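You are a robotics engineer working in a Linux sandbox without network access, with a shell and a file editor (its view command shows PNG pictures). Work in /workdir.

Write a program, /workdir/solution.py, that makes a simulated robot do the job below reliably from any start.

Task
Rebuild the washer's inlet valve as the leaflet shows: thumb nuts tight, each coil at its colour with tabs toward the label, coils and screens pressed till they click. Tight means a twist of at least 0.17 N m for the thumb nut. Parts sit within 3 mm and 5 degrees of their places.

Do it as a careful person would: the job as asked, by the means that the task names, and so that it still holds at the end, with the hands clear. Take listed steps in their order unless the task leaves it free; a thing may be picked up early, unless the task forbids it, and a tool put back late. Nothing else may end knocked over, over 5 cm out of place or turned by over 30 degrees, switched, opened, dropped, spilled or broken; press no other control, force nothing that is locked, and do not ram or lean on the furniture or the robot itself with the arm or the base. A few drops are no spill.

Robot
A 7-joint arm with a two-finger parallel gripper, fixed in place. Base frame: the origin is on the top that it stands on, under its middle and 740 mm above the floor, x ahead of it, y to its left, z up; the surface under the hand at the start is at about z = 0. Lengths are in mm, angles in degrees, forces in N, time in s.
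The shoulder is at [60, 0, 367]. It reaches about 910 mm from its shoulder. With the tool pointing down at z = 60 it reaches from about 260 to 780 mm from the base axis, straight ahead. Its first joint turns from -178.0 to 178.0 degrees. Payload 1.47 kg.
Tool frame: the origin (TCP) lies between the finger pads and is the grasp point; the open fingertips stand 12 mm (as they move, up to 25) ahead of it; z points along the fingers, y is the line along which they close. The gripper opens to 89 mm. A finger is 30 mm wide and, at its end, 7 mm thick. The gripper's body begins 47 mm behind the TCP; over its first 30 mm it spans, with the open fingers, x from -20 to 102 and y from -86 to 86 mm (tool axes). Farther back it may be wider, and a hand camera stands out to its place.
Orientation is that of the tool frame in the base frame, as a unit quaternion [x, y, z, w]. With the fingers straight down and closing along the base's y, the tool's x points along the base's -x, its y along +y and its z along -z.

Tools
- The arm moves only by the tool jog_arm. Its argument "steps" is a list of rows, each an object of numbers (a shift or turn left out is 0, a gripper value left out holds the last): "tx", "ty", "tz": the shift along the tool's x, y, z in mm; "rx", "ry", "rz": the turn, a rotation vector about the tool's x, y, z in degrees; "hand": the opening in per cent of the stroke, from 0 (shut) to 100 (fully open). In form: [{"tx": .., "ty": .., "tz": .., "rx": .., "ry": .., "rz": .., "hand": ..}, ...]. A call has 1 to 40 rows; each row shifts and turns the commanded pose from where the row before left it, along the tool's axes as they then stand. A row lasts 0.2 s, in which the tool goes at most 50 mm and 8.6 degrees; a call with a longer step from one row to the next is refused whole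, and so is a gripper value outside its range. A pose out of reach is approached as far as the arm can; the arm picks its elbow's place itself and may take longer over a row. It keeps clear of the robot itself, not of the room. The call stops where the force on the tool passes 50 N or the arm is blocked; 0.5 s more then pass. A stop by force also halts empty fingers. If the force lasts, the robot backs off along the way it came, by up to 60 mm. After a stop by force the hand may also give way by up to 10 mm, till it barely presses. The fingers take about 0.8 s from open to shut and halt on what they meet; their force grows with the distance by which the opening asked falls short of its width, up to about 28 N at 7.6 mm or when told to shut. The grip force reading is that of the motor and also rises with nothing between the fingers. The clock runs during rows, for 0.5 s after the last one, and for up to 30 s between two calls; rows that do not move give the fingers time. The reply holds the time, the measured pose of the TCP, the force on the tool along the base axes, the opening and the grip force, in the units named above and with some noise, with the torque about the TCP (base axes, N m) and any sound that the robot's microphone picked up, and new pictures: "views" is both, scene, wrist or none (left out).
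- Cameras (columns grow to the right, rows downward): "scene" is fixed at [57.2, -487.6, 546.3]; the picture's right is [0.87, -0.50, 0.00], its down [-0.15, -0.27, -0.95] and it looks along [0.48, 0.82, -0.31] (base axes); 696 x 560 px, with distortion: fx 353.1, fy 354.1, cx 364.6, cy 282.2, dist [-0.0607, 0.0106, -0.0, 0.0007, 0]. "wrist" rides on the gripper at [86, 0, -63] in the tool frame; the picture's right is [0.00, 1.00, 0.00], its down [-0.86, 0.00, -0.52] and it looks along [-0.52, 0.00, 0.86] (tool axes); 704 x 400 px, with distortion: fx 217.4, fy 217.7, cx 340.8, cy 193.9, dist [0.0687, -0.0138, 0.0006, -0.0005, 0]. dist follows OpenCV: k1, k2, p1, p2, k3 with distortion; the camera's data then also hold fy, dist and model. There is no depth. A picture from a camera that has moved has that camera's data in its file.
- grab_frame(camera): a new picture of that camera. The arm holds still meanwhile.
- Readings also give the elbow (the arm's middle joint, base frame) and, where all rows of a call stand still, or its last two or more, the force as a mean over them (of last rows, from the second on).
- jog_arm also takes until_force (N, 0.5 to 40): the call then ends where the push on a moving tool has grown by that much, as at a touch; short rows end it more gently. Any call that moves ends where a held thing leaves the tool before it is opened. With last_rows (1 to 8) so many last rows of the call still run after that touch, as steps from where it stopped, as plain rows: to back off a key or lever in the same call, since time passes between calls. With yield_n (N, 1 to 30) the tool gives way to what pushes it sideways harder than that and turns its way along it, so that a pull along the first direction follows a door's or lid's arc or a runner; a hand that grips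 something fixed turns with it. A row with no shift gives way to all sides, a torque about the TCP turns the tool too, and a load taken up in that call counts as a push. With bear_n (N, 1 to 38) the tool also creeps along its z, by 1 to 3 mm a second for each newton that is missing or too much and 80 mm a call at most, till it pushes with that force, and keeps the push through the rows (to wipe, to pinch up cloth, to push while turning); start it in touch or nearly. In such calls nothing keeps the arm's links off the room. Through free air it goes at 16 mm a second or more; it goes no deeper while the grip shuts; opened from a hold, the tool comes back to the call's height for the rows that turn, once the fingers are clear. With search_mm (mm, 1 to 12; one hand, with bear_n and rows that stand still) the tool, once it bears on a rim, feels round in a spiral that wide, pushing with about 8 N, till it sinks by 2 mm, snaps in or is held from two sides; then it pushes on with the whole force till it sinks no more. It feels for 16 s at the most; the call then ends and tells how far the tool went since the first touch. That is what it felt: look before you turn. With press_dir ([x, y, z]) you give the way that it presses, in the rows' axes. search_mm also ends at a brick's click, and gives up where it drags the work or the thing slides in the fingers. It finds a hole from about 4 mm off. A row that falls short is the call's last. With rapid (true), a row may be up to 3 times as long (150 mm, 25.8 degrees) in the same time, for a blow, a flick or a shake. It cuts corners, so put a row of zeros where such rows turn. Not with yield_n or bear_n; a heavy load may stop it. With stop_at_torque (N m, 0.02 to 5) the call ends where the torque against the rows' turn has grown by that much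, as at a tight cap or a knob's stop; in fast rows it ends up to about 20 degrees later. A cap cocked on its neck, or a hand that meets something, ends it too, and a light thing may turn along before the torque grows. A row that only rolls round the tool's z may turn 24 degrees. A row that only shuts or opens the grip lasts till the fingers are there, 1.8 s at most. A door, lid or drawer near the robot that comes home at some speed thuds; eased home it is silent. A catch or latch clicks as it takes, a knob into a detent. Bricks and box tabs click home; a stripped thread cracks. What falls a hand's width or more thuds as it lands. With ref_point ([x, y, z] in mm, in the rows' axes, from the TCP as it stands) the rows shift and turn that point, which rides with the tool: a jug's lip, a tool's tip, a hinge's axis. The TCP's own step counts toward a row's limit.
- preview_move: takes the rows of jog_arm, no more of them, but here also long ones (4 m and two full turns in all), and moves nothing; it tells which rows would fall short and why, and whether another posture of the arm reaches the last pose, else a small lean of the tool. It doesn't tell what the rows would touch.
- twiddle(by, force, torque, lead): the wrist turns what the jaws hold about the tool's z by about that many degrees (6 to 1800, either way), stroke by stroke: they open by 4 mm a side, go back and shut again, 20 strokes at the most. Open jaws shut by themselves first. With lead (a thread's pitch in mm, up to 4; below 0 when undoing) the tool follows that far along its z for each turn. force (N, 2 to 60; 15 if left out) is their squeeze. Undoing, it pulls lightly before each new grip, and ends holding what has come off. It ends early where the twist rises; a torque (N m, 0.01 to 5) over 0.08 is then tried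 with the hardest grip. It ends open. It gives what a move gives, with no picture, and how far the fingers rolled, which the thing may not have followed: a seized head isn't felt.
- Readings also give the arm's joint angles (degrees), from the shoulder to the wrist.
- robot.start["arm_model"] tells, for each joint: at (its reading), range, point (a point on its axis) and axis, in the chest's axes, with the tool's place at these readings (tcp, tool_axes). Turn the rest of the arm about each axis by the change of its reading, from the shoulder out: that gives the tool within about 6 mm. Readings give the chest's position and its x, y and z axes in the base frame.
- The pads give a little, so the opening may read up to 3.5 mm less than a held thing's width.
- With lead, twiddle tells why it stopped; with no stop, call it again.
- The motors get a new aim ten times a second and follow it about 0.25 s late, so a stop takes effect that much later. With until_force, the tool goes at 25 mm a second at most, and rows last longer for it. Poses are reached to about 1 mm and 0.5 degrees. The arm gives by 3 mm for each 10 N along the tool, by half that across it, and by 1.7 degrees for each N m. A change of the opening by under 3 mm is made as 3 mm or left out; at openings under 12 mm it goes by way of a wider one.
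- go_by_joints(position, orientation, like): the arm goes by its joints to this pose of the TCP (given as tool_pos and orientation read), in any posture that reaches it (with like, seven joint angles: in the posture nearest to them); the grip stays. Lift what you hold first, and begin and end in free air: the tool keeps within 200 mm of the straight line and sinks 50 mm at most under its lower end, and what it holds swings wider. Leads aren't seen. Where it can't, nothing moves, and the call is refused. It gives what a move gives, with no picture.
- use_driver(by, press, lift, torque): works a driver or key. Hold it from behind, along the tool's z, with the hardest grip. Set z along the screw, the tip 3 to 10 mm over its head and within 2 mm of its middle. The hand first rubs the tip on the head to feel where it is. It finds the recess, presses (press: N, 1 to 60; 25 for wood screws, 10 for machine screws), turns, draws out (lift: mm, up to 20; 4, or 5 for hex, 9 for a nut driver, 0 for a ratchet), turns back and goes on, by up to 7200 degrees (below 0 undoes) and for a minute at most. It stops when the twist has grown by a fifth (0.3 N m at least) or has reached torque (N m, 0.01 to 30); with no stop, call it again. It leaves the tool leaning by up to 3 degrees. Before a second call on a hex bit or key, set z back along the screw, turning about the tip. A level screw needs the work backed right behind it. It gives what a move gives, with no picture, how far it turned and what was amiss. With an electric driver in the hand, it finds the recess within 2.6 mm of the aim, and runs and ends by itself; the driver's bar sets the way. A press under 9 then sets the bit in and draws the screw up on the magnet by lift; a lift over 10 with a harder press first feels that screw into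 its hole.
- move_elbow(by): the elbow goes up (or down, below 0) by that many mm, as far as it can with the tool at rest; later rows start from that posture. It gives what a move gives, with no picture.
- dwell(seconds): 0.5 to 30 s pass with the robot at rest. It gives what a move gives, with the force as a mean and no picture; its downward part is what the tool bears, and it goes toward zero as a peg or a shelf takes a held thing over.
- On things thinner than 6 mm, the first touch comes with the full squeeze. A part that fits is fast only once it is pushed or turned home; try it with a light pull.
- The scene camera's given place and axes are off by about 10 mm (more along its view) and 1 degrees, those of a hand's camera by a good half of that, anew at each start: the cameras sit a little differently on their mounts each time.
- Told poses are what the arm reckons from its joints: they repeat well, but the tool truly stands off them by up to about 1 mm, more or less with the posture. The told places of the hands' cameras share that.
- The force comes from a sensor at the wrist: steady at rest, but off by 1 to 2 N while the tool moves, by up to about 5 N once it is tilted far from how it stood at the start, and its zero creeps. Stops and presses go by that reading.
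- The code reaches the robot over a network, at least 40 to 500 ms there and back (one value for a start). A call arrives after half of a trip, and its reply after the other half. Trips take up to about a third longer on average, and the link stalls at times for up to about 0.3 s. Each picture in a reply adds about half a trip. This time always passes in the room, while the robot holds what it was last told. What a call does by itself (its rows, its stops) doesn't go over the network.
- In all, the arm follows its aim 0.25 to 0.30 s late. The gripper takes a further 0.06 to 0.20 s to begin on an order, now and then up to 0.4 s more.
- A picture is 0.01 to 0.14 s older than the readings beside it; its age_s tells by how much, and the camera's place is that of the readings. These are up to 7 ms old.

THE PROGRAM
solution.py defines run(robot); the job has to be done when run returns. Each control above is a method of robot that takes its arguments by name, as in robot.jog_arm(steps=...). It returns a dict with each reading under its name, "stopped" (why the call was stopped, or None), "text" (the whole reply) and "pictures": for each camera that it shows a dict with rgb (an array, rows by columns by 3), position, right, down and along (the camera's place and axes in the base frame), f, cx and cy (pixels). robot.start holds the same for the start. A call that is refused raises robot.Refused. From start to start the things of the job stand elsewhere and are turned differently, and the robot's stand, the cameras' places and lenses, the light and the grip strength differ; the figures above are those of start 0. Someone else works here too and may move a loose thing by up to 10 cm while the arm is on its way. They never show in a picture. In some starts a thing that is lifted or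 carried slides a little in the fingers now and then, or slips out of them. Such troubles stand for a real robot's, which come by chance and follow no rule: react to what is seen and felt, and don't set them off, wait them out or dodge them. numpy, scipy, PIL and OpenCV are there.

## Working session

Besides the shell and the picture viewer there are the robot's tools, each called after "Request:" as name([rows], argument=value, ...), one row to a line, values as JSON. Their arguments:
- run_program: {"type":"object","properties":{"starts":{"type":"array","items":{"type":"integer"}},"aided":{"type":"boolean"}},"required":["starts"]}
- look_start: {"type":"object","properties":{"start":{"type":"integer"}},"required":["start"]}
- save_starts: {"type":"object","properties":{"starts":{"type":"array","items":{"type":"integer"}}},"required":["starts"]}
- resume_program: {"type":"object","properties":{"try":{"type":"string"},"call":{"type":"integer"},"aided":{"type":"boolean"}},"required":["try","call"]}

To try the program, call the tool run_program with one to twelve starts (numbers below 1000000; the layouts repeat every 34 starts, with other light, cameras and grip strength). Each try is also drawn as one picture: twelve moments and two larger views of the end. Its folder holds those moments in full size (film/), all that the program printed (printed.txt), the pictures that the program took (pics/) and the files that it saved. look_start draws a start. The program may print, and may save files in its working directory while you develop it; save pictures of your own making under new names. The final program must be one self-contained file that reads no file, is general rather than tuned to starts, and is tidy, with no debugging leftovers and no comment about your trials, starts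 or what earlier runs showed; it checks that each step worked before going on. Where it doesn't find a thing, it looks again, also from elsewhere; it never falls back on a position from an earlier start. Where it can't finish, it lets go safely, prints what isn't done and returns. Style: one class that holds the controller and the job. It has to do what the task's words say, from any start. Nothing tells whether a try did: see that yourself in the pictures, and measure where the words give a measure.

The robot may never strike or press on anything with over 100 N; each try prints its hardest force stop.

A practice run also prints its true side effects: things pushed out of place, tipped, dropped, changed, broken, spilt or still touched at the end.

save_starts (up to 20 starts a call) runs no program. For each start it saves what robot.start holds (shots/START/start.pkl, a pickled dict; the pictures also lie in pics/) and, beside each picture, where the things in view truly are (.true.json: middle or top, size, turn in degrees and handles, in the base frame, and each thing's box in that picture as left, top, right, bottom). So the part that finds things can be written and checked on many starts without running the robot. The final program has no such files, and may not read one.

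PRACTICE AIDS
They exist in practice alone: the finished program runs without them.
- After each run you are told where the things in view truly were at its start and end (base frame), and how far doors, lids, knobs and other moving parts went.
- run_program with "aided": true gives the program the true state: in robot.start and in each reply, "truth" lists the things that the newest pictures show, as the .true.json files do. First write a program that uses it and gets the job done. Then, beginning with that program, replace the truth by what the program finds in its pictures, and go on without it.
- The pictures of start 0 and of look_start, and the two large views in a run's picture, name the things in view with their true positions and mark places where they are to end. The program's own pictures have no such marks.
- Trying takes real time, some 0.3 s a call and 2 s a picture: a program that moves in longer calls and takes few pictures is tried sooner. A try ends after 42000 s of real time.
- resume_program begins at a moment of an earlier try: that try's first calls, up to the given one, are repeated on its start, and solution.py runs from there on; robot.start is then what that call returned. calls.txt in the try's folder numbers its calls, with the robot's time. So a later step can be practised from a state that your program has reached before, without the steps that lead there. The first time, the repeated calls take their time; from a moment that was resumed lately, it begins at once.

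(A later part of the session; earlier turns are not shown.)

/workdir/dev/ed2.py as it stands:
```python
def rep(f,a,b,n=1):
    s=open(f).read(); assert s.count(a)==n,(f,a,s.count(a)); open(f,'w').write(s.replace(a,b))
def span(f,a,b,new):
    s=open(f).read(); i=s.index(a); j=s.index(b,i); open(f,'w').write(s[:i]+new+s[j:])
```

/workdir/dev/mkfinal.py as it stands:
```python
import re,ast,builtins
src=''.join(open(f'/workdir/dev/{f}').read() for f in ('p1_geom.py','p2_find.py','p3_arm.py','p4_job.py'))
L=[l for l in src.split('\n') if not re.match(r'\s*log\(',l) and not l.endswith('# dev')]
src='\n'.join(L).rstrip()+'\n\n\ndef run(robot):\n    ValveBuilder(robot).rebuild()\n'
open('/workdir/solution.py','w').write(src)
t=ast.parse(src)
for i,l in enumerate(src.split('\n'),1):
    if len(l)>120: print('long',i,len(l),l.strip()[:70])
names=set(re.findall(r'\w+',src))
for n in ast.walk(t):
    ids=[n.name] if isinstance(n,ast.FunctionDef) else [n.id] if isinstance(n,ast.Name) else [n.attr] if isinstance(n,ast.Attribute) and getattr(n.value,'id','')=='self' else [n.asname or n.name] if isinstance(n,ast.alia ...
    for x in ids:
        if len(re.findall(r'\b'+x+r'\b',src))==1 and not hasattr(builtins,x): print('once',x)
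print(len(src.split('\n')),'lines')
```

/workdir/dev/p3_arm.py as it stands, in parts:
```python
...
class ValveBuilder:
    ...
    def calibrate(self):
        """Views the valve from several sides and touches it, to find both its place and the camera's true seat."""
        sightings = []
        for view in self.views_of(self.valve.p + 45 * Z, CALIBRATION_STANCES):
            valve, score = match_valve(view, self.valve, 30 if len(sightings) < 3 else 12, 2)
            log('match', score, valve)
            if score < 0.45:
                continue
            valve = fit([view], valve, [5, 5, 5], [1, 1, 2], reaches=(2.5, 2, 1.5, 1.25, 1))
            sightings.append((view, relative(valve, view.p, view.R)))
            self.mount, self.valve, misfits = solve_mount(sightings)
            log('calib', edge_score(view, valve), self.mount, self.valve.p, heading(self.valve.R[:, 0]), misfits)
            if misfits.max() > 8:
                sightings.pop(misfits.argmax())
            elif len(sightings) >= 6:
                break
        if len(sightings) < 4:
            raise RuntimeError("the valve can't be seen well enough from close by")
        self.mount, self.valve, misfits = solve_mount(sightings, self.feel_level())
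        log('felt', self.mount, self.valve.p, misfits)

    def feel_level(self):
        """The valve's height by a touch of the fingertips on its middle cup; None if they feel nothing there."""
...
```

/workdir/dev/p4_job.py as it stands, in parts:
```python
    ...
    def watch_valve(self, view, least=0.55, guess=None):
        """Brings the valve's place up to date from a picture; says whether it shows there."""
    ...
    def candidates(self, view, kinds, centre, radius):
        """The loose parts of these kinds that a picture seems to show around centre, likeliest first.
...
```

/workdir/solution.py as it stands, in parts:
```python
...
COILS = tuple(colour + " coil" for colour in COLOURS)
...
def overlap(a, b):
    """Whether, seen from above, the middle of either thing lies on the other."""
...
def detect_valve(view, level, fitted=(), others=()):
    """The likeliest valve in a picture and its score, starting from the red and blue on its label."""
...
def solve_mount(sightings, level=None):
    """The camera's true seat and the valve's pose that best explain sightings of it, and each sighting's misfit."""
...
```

```bash
cd /workdir && sed -n 925,1428p solution.py
```

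```text
            shares = {colour: has_tint(colours * white.mean() / white, colour, 0.22).mean(1) for colour in COLOURS}
            for order in permutations(COLOURS):
                if min(shares[colour][i] for i, colour in enumerate(order)) > 0.5:
                    self.gains = white.mean() / white
                    return order
        raise RuntimeError("the label can't be read")

    def watch_valve(self, view, least=0.55, guess=None):
        """Brings the valve's place up to date from a picture; says whether it shows there."""
        valve, score = match_valve(view, guess or self.valve, 6, 2, self.fitted, self.in_hand())
        if score > least:
            level = Thing("valve", np.r_[valve.p[:2], self.valve.p[2]], turn(Z * heading(valve.R[:, 0])))
            others = [placed(part, level.p, level.R) for part in self.fitted] + self.in_hand()
            self.valve = fit([view], level, [2, 2, 0], [0, 0, 1], others)
        return score > least

    def regain_valve(self):
        """Looks for the valve around where it last was."""
        for view in self.views_of(self.valve.p, product((280, 380), (0, 70, -70), (-22,))):
            if self.watch_valve(view) or self.watch_valve(view, 0.45, detect_valve(view, self.valve.p[2], self.fitted)[0]):
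                return
        raise RuntimeError("the valve can't be found again")

    # ----------------------------------------------------------------------- finding parts

    def wanted(self):
        """The kinds of part that are still needed."""
        return list(dict.fromkeys(seat.kind for seat in self.vacant))

    def at_level(self, place, height):
        """The point over a place at that height above the table."""
        return np.r_[place[:2], self.valve.p[2] + height]

    def in_work_area(self, place):
        """Whether a part could be there: near the valve, and neither on the robot's stand nor by anything tall."""
        return (norm((place - self.valve.p)[:2]) < WORK_RADIUS and norm((self.tall - place)[:, :2]).min(initial=99) > 25
                and distance(PLATFORM, np.r_[place[:2], PLATFORM[0].high[2]][None])[0] > 5)

    def candidates(self, view, kinds, centre, radius):
        """The loose parts of these kinds that a picture seems to show around centre, likeliest first.

        Once a part is missed, its kind is also looked for lying down, and on the valve's base if it was lost there.
        """
        found, kept, others = [], [], self.assembly() + self.in_hand()
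        for kind in kinds:
            lost = [part for part in self.missed if part.kind == kind and LYING[kind]]
            for on_base in {False, any(overlap(part, self.valve) for part in lost)}:
                floor = self.at_level(centre, BASE_Z if on_base else HANDLING[kind].tray_z)
                seen = (detect_dropped if lost else detect)(view, kind, floor, radius, others)
                found += [(score, part) for score, part in seen if overlap(part, self.valve) == on_base]
        for score, part in sorted(found, key=lambda item: -item[0] - 0.3 * (HANDLING[item[1].kind].ways > 0)):
            doubts = sum(other.kind in (part.kind, "valve") and overlap(part, other)
                         for other in self.refuted + [self.valve])
            likely = score > 0.4 + 0.1 * doubts and self.in_work_area(part.p) and not blends_in(view, part)
            if likely and not any(overlap(part, other) for other in kept):
                kept.append(part)
        return kept

    def take_stock(self, centre):
        """Brings the list of loose parts up to date around centre. Once one is missed, it looks from changing sides."""
        centre, (roll, lean) = self.at_level(centre, 0), next(self.slants) if self.missed else (0, -20)
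        for view in self.views_of(centre, product((250, 330), (roll, 0, 50, -50), (lean, -20, -30, -5, 10))):
            fresh = self.candidates(view, self.wanted(), centre, 170)
            self.loose = fresh + [part for part in self.loose if self.is_perched(part) or not (
                any(overlap(part, new) for new in fresh) or norm(part.p - centre) < 150 and in_full_view(view, part))]
            return

    def places_to_search(self, kind):
        """Where a part may be: where one was missed, where one shows from high up, then all round the valve."""
        yield from [part.p for part in self.missed[::-1] if part.kind == kind][:3] * 2
        for view in self.views_of(self.valve.p, [(450, roll, -22) for roll in (90, -90, 0)]):
            yield from (part.p for part in self.candidates(view, [kind], self.valve.p, WORK_RADIUS)[:3])
        for radius, bearing in product((220, 330), range(0, 360, 45)):
            yield self.valve.p + turn(Z * bearing) @ X * radius

    def find(self, kind):
        """A loose part of that kind."""
        places = filter(self.in_work_area, self.places_to_search(kind))
        while not (known := [part for part in self.loose if part.kind == kind]):
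            place = next(places, None)
            if place is None:
                raise LookupError(f"no {kind} is to be found")
            self.take_stock(place)
        return min(known, key=lambda part: np.inf if has_fallen(part) else norm(part.p - self.valve.p))

    # ----------------------------------------------------------------------- planning grips

    @staticmethod
    def grip_point(part, R, offset=0.0):
        """Where the TCP goes to grip a standing part, offset from the pads' middle toward their low corners."""
        handling, low_side = HANDLING[part.kind], -np.sign(R[2, 0]) * R[:, 0]
        corner_drop = min(9.5, 15 - offset) * abs(R[2, 0] / R[2, 2])
        tips = part.p + part.R[:, 2] * (handling.grip_z + corner_drop) - offset * low_side
        return tips - R[:, 2] * tip_reach(handling.width)

    def ranked(self, poses, opening):
        """Those of the poses (p, R, handicap) that have room and are in reach, the roomy and upright ones first."""
        obstacles, costs = self.obstacles(), []
        for p, R, handicap in poses:
            room = self.clearance(obstacles, p, R, opening)
            roll = abs(wrap(heading(R[:, 1]) - 90 - heading(self.shoulder - p)))
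            cost = handicap + angle_between(R[:, 2], -Z) + 0.03 * roll + 0.7 * max(0, 10 - room)
            costs.append(cost if room > 0 else np.inf)
        for i in np.argsort(costs):
            p, R, _ = poses[i]
            if costs[i] < np.inf and all(self.posture(p - back * R[:, 2], R, 4) is not None for back in (0, 90, 130)):
                yield p, R

    def placings(self, held, place, ways=None):
        """The tool's poses that put a part, held like this, just over a place, turned in any of so many ways."""
        ways = ways or HANDLING[place.kind].ways or 12
        axes = [turn(Z * 360 * i / ways) @ place.R @ held.R.T for i in range(ways)]
        opening = (self.held_width if self.held else HANDLING[place.kind].width) + 10
        return self.ranked([(place.p + 8 * Z - R @ held.p, R, 0) for R in axes], opening)

    def grips(self, part, seat):
        """The tool's poses that grip a part so that it can then be seated."""
        handling = HANDLING[part.kind]
        yaws = heading(part.R[:, 0]) + np.array([0, 180]) if handling.ways else \
            heading(self.shoulder - part.p) + spread(140, 20)
        poses = []
        for yaw, lean in product(yaws, spread(27, 3)):
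            R = tool_axes(yaw, lean)
            poses.append((self.grip_point(part, R, 9 * (part.kind in FLANGED and abs(lean) > 7)), R, 0))
        for p, R in chain(self.ranked(poses, handling.width + 16), self.ranked(poses, handling.width + 7)):
            if next(self.placings(relative(part, p, R), self.on_valve(seat)), None):
                yield p, R

    def righting_grips(self, part):
        """The tool's poses that grip a fallen part, first those from which it can be put down upright."""
        piece, width, floor, poses = waist(part.kind), grip_width(part), underside(part), []
        middle = part.p + part.R @ (piece.low + piece.high) / 2
        axes = [tool_axes(heading(part.R[:, 2]) + yaw, lean) for yaw, lean in product(range(0, 360, 18), LEANS)]
        for R in (R for R in axes if np.abs((edge_points(part) - middle) @ R[:, 1]).max() < width / 2 + 1.5):
            after = tool_axes(0, righting_lean(R.T @ part.R))
            righted = placed(relative(part, middle, R), np.zeros(3), after)
            for offset in spread(10, 2.5):
                corner, corner_after = (3 * axes[2, 2] + offset * axes[2, 0] - 15 * abs(axes[2, 0]) for axes in (R, after))
                if middle[2] + corner > floor + 1:
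                    tilt, drop = angle_between(righted.R[:, 2], Z), underside(righted) - corner_after
                    poses.append((middle + R @ [offset, 0, 3 - tip_reach(width)], R, 2 * max(10, tilt) + max(0, drop)))
        return chain(self.ranked(poses, width + 16), self.ranked(poses, width + 7))

    # ----------------------------------------------------------------------- picking

    def approach(self, part, grips):
        """Brings the open hand to 45 mm from one of the grips; gives the part's place in that grip."""
        for p, R in islice(grips, 0, 24, 3):
            if self.travel(p - 110 * R[:, 2], R):
                width = grip_width(part)
                self.set_opening(width + (16 if self.clearance(self.obstacles(), p, R, width + 16) > 0 else 7))
                in_reach = "fall short" not in self.robot.preview_move(steps=self.rows_to(p, R, 15))["text"]
                if in_reach and self.glide(p - 45 * R[:, 2], step=20):
                    return relative(part, p, R)
        raise RuntimeError(f"the hand can't get at the {part.kind}")

    def confirm(self, view, part):
        """The part as a picture from close by shows it; None if it lies otherwise and needs a new approach."""
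        place = np.r_[middle_of(part)[:2], underside(part)] if has_fallen(part) else part.p
        found = (detect_dropped if LYING[part.kind] else detect)(view, part.kind, place, 0, self.around(part))
        score, seen = max(found, key=lambda item: item[0], default=(0, None))
        mistaken = part.kind not in COILS and any(overlap(coil, part) for coil in self.candidates(view, COILS, part.p, 0))
        if score < 0.38 or mistaken:
            self.missed.append(part)
            self.refuted.append(part)
            raise RuntimeError(f"the {part.kind} isn't where it was")
        ways = HANDLING[part.kind].ways * (4 if has_fallen(seen) else 1) or 36
        twins = [spun(seen, seen.R[:, 2] * 360 * i / ways) for i in range(ways)]
        seen = min(twins, key=lambda twin: norm(turn_of(twin.R @ part.R.T)))
        if norm(turn_of(seen.R @ part.R.T)) > 12:
            self.loose.append(seen)
            return None
        return seen

    def refine(self, views, part):
        """A part fitted to those of the pictures that show it well."""
        others, good = self.around(part), []
        turn_play = [0, 0, 3 * (HANDLING[part.kind].ways > 0 or has_fallen(part))]
        for view in views:
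            seen = best_shift(view, [part], grid(spread(3, 0.7), spread(3, 0.7), [0]), others)
            good += [view] * (edge_score(view, seen, others) > 0.35)
        return fit(good, part, [5, 5, 5 * (len(good) > 1)], turn_play, others, reaches=(4, 3, 2, 1.5, 1.25))

    def fetch(self, seat):
        """Takes up a part for a seat. One that has fallen over is first stood up."""
        for _ in range(6):
            known = self.find(seat.kind)
            self.loose = [other for other in self.loose if other is not known]
            grip = self.approach(known, self.righting_grips(known) if has_fallen(known) else self.grips(known, seat))
            view = self.look()
            if part := self.confirm(view, known):
                self.pick(part, grip, [view])
                if not has_fallen(part):
                    return
                self.set_down()
        raise RuntimeError(f"the {seat.kind} can't be taken up the right way round")

    def pick(self, part, grip, views):
        """Grips and lifts the part before the hand, looking at it twice more on the way down."""
        width, hover = grip_width(part), 2.5 * (part.kind in FLANGED and not has_fallen(part))
        for back in (18, hover, hover):
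            R = turn(Z * turn_of(part.R @ (self.aim_R @ grip.R).T)[2]) @ self.aim_R
            goal = part.p - R @ (grip.p + back * Z)
            if not self.glide(goal, R, step=5, until_force=5) and norm(self.p - goal) > 2.5:
                raise RuntimeError(f"something is in the way to the {part.kind}")
            if len(views) < 3:
                views.append(self.look())
                part = self.refine(views, part)
        if hover:
            self.set_opening(width + 5)
            self.glide(self.aim_p - 7 * Z, step=0.7, until_force=3)
            part = part._replace(p=np.r_[part.p[:2], placed(grip, self.p, self.R).p[2]])
            part = fit(views[1:2], part, [3, 3, 0], [0, 0, 0], reaches=(4, 3, 2, 1.5))
        self.set_opening(0 if has_fallen(part) else width - 9)
        held = relative(part, self.p, self.R)
        self.held = held._replace(p=held.p * [1, 0, 1])
        self.held_width = max(self.opening, 7) if has_fallen(part) else width
        self.taken.append(part)
        self.check_grip()
        if not self.withdraw(max(20, HANDLING[part.kind].entry + 5)):
            raise RuntimeError(f"the {part.kind} doesn't come free")

    def check_grip(self):
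        """Makes sure that the fingers still hold what they took. What fell over the valve may be on its seat."""
        if self.held and self.reply["finger_force"] < 2:
            self.note(self.robot.jog_arm(steps=[{}]))
        if self.held and (abs(self.opening - self.held_width) > 3.5 or self.reply["finger_force"] < 2):
            lost = self.in_hand()[0]
            below = self.at_level(lost.p, HANDLING[lost.kind].seat_z)
            if overlap(lost, self.valve) and not has_fallen(lost) and lost.p[2] > below[2] + 6:
                self.loose.append(lost._replace(p=below))
            self.missed.append(lost)
            self.release()
            raise RuntimeError(f"the {lost.kind} isn't in the fingers")

    def withdraw(self, length):
        """Draws the hand back gently, straight up with a part that is on the valve; says whether it came free."""
        way = Z if any(overlap(part, self.valve) for part in self.in_hand()) else -self.aim_R[:, 2]
        free = self.glide(self.aim_p + length * way, step=5, until_force=7) or not self.reply["stopped"]
        self.check_grip()
        return free

    def release(self):
        self.set_opening(max(self.opening, self.held_width) + 10)
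        self.held = None
        self.withdraw(30)

    def carry(self, poses, rise):
        """Takes the held part to so far over one of the poses; says whether it got there."""
        for p, R in islice(poses, 3):
            arrived = self.travel(p + rise * Z, R)
            self.check_grip()
            if arrived:
                return True
        return False

    def resting_poses(self):
        """Sets of poses that put the held part down: as upright as may be where a part stood, else as it was."""
        kind, plate = self.held.kind, "retainer plate"
        spots = sorted(self.taken, key=lambda part: abs(norm(part.p - self.shoulder) - EASY_REACH))
        for share, spot in product((1, 0.85, 0.6), spots):
            crowded = any(overlap(spot, other) or norm(spot.p - other.p) < 45 for other in self.loose + [self.valve])
            if not crowded and plate not in (kind, spot.kind):
                axes = tool_axes(0, share * righting_lean(self.held.R)) @ self.held.R
                yield self.placings(self.held, Thing(kind, self.at_level(spot.p, HANDLING[kind].tray_z), axes), 12)
        yield self.placings(self.held, self.taken[-1])

    def set_down(self):
        """Puts the held part down on a free place, or else on what is under it."""
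        for poses in self.resting_poses():
            if self.carry(poses, 40):
                break
        self.glide(self.at_level(self.aim_p, 0), step=2.5, until_force=4)
        if not self.touched():
            self.check_grip()
            raise RuntimeError(f"there is no place to put the {self.held.kind} down")
        self.missed += self.in_hand()
        self.release()

    # ----------------------------------------------------------------------- seating

    def watch_held(self, view):
        """Finds whether a part that shows well between the fingers has slid in them."""
        was = self.in_hand()[0]
        guesses = [spun(was, self.R[:, 1] * angle) for angle in spread(20, 4)]
        slid = best_shift(view, guesses, grid(spread(8, 1), [0], spread(8, 1)) @ self.R.T)
        slid = fit([view], slid, [3, 0.3, 3], [0.2, 5, 0.2], axes=self.R)
        kept = fit([view], was, [0.5, 0.3, 0], [0.2, 0.3, 0.2], axes=self.R)
        if HANDLING[was.kind].width > 20 and edge_score(view, slid) > edge_score(view, kept) + 0.08:
            self.held = relative(slid, self.p, self.R)

    def seat_pose(self, seat):
        """The tool's pose, turned as little as may be, that has the held part on its seat."""
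        seat, now, ways = self.on_valve(seat), self.aim_R @ self.held.R, HANDLING[seat.kind].ways
        off = turn_of(now @ seat.R.T)[2]
        R = turn(Z * (off - (wrap(off * ways) / ways if ways else 0))) @ seat.R @ self.held.R.T
        return seat.p - R @ self.held.p, R

    def line_up(self, seat):
        """Brings the held part just over its seat, going by pictures of both."""
        arrived = regained = False
        for _ in range(6):
            if not arrived and not self.carry(self.placings(self.held, self.on_valve(seat)), 100 - seat.p[2]):
                break
            view = self.look()
            self.check_grip()
            self.watch_held(view)
            if not self.watch_valve(view) and not regained:
                self.regain_valve()
                arrived, regained = False, True
                continue
            p, R = self.seat_pose(seat)
            p += (HANDLING[seat.kind].entry + 10) * Z
            close = norm(p - self.p) < 2
            arrived = self.glide(p, R, step=5, until_force=6)
            self.check_grip()
            if arrived and close:
                return
        raise RuntimeError(f"the {seat.kind} can't be brought over its seat")

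    def lower(self, seat, aside=0 * X):
        """Lowers the held part till it touches."""
        p, R = self.seat_pose(seat)
        self.glide(p + aside - 4 * Z, R, step=0.7 if seat.kind in FLANGED else 1.5, until_force=4)
        self.check_grip()

    def feel_round(self):
        """Lets the held part feel for the opening on whose rim it stands."""
        self.note(self.robot.jog_arm(steps=[{}] * 3, bear_n=6, search_mm=3, press_dir=(-Z @ self.R).tolist()))
        self.adopt_pose()
        self.check_grip()

    def insert(self, seat):
        """Puts the held part into its seat. A diaphragm, which cocks if dragged, is tried at spot after spot."""
        def inside():
            return self.p[2] - self.seat_pose(seat)[0][2] < HANDLING[seat.kind].inside

        self.clicked = False
        self.line_up(seat)
        self.lower(seat)
        for bearing in (0, 180, 60, 240, 120, 300) if seat.kind == "diaphragm" else (None, None):
            if inside():
                return
            if bearing is None:
                self.feel_round()
            else:
                aside = turn(Z * bearing) @ X * 1.8
                self.glide(self.seat_pose(seat)[0] + aside + 12 * Z, step=2, until_force=6)
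                self.lower(seat, aside)
        if not inside():
            raise RuntimeError(f"the {seat.kind} doesn't go in")

    def descend_to(self, p, R):
        """Brings the empty hand down to a pose at the valve, going by a picture; says whether it got there."""
        pose = relative(Thing("tool", p, R), self.valve.p, self.valve.R)
        for regained in (False, True):
            _, p, R = self.on_valve(pose)
            if self.travel(p + 55 * Z, R) and (self.watch_valve(self.look()) or regained):
                _, p, R = self.on_valve(pose)
                return self.glide(p, R, step=4, until_force=4) or norm(self.p - p) < 3
            self.regain_valve()
        return False

    def press(self, seat):
        """Presses the part on a seat down with both fingertips, harder each time; says whether it clicked.

        The fingers pinch a screen meanwhile, or they would splay off its narrow flange.
        """
        opening, between_tips = PRESSED[seat.kind]
        p = self.on_valve(seat).p + self.valve.R @ between_tips + tip_reach(opening) * Z
        yaws = heading(self.valve.R[:, 1]) + np.arange(0, 360, 180 if seat.kind in COILS else 30)
        for _, R in islice(self.ranked([(p + 5 * Z, tool_axes(yaw), 0) for yaw in yaws], opening), 2):
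            if self.clicked:
                break
            self.set_opening(opening)
            if self.descend_to(p + 3.5 * Z, R):
                above = self.aim_p
                if seat.kind == "screen":
                    self.set_opening(HANDLING[seat.kind].width - 9)
                for force in (20, 30, 40):
                    if not self.clicked:
                        self.glide(above - (7 + 0.45 * force) * Z, R, step=1.5, until_force=force)
                self.set_opening(self.opening + 5)
                self.glide(above + 7 * Z, R, step=5)
            self.withdraw(20)
        return self.clicked

    def tighten(self, seat):
        """Runs the nut that stands on its stud down; says whether it came tight."""
        p, obstacles = self.grip_point(self.on_valve(seat), tool_axes(0)) + NUT_RUN * Z, self.obstacles()
        facing, tight = heading(self.shoulder - p), False

        def merit(roll):
            room = [self.clearance(obstacles, p + 10 * Z, tool_axes(facing + roll - swept), 31)
                    for swept in range(0, 211, 15)]
            return min(*room, 4) - 0.01 * abs(roll - 80)

        if self.descend_to(p, tool_axes(facing + max(range(0, 161, 20), key=merit))):
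            for torque in NUT_TORQUES:
                reply = self.note(self.robot.twiddle(by=1080, lead=THREAD_PITCH, torque=torque, force=15))
                self.adopt_pose()
                if tight := "torque asked" in str(reply["stopped"]):
                    break
        self.withdraw(30)
        return tight

    def seen_on_seat(self, view, seat):
        """Whether a picture shows the part on its seat."""
        part, ways = self.on_valve(seat), HANDLING[seat.kind].ways
        others = [self.on_valve(other) for other in self.fitted]
        seen = fit([view], part, [2, 2, 2], [3, 3, 3 * (ways > 0)], others)
        shift, spin = norm(middle_of(seen) - middle_of(part)), norm(turn_of(seen.R @ part.R.T))
        tinted = min(tint_shares(view, seen, others), default=1) > 0.2
        return edge_score(view, seen, others) > 0.33 and tinted and shift < 3 and spin < 5

    def is_seated(self, seat):
        """Whether the part is seen on its seat, from here or else from another side."""
        self.set_opening(HANDLING[seat.kind].width + 16)
        elsewhere = self.views_of(self.on_valve(seat).p, product((170,), (0, 70, -70), (-20,)))
        return any(self.seen_on_seat(view, seat) for view in chain([self.look()], elsewhere))

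    def has_dropped_in(self, seat):
        """Whether a diaphragm or a nut that was lost over a seat is on it after a tap; it can't be picked off again."""
        place = self.on_valve(seat)
        lost_there = any(part.kind == seat.kind and overlap(part, place) for part in self.missed)
        if not lost_there or seat.kind not in ("diaphragm", "thumb nut"):
            return False
        self.loose = [part for part in self.loose if not self.is_perched(part)]
        seat = seat._replace(p=seat.p + NUT_RUN * (seat.kind == "thumb nut") * Z)
        top = self.on_valve(seat).p + (bounds(seat.kind)[1][2] + tip_reach(0)) * Z
        self.set_opening(0)
        for _, R in islice(self.ranked([(top, tool_axes(yaw), 0) for yaw in range(0, 360, 30)], 0), 1):
            if self.descend_to(top + 12 * Z, R):
                self.glide(self.aim_p - 12 * Z, step=0.7, until_force=3)
            self.withdraw(30)
        return self.is_seated(seat)

    # ----------------------------------------------------------------------- the job

    def survey(self):
        """Finds the valve and what is around it, and lists the seats to be filled."""
        self.spot_valve()
        sets = self.stereo_sets()
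        self.map_surroundings(sets)
        self.calibrate()
        self.map_surroundings(sets)
        places = [(kind, x, 0) for kind in ("diaphragm", "guide tube") for x in CUPS] + [("retainer plate", 0, 0)]
        places += [("thumb nut", x, 0) for x in STUDS] + [("screen", x, PORT_Y) for x in PORTS]
        places += [(colour + " coil", x, 0) for colour, x in zip(self.read_label(), CUPS)]
        self.vacant = [Thing(kind, np.array([x, y, HANDLING[kind].seat_z]), np.eye(3)) for kind, x, y in places]

    def install(self, seat):
        """Fetches a part, fits it and makes it fast."""
        if not self.has_dropped_in(seat):
            self.fetch(seat)
            self.insert(seat)
            self.release()
        fast = self.tighten(seat) if seat.kind == "thumb nut" else seat.kind not in PRESSED or self.press(seat)
        if not self.is_seated(seat):
            self.loose.append(self.on_valve(seat))
            self.missed.append(self.on_valve(seat))
            raise RuntimeError(f"the {seat.kind} isn't on its seat")
        if not fast:
            print(f"Not done: a {seat.kind} is on its seat, but didn't click or come tight.")

    def free_hand(self):
        """Draws back from a mishap and puts down what is held."""
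        if not self.withdraw(45) and self.held:
            self.loose += self.in_hand()
            self.release()
        if self.held:
            self.set_down()

    def fill(self, seat):
        """Fills a seat, taking stock and starting over after each mishap."""
        for attempt in range(ATTEMPTS):
            try:
                if attempt:
                    self.free_hand()
                    self.take_stock(self.p if self.in_work_area(self.p) else self.valve.p)
                return self.install(seat)
            except (RuntimeError, self.robot.Refused) as trouble:
                print(f"Trouble: {trouble}.")
        raise RuntimeError(f"the {seat.kind} can't be fitted")

    def rebuild(self):
        """Does the whole job, and ends with the hand empty and clear."""
        troubles = (RuntimeError, LookupError, self.robot.Refused)
        try:
            self.survey()
            while self.vacant:
                self.fill(self.vacant[0])
                self.fitted.append(self.vacant.pop(0))
                self.loose = [part for part in self.loose if part.kind in self.wanted() and not self.is_perched(part)]
        except troubles as trouble:
            left = ", ".join(seat.kind for seat in self.vacant) or "all parts"
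            print(f"Not done, as {trouble}. Still to be fitted: {left}.")
        with suppress(*troubles):
            self.free_hand()
            self.withdraw(60)


def run(robot):
    ValveBuilder(robot).rebuild()
```

```bash
cd /workdir/dev && cat > e41.py <<'EOF'
from ed2 import *
rep('p4_job.py', """            if self.watch_valve(view) or self.watch_valve(view, 0.45, detect_valve(view, self.valve.p[2], self.fitted)[0]):
                return
""", """            if (self.watch_valve(view)
                    or self.watch_valve(view, 0.45, detect_valve(view, self.valve.p[2], self.fitted)[0])):
                return
""")
rep('p4_job.py', """                corner, corner_after = (3 * axes[2, 2] + offset * axes[2, 0] - 15 * abs(axes[2, 0]) for axes in (R, after))
""", """                corner, corner_after = (3 * up[2] + offset * up[0] - 15 * abs(up[0]) for up in (R[2], after[2]))
""")
rep('p4_job.py', """        mistaken = part.kind not in COILS and any(overlap(coil, part) for coil in self.candidates(view, COILS, part.p, 0))
""", """        coils = [] if part.kind in COILS else self.candidates(view, COILS, part.p, 0)
        mistaken = any(overlap(coil, part) for coil in coils)
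""")
rep('p3_arm.py', """        self.mount, self.valve, misfits = solve_mount(sightings, self.feel_level())
        log('felt', self.mount, self.valve.p, misfits)
""", """        self.mount, self.valve, _ = solve_mount(sightings, self.feel_level())
        log('felt', self.mount, self.valve.p)
""")
EOF
python3 e41.py && python3 mkfinal.py && cd .. && python3 -m pyflakes solution.py 2>&1 | head; python3 -c "import solution" && grep -n "truth\|open(\|log(\|pickle" solution.py; cp solution.py dev/final_v1.py
```

```text
1431 lines
python3.13: No module named pyflakes
```

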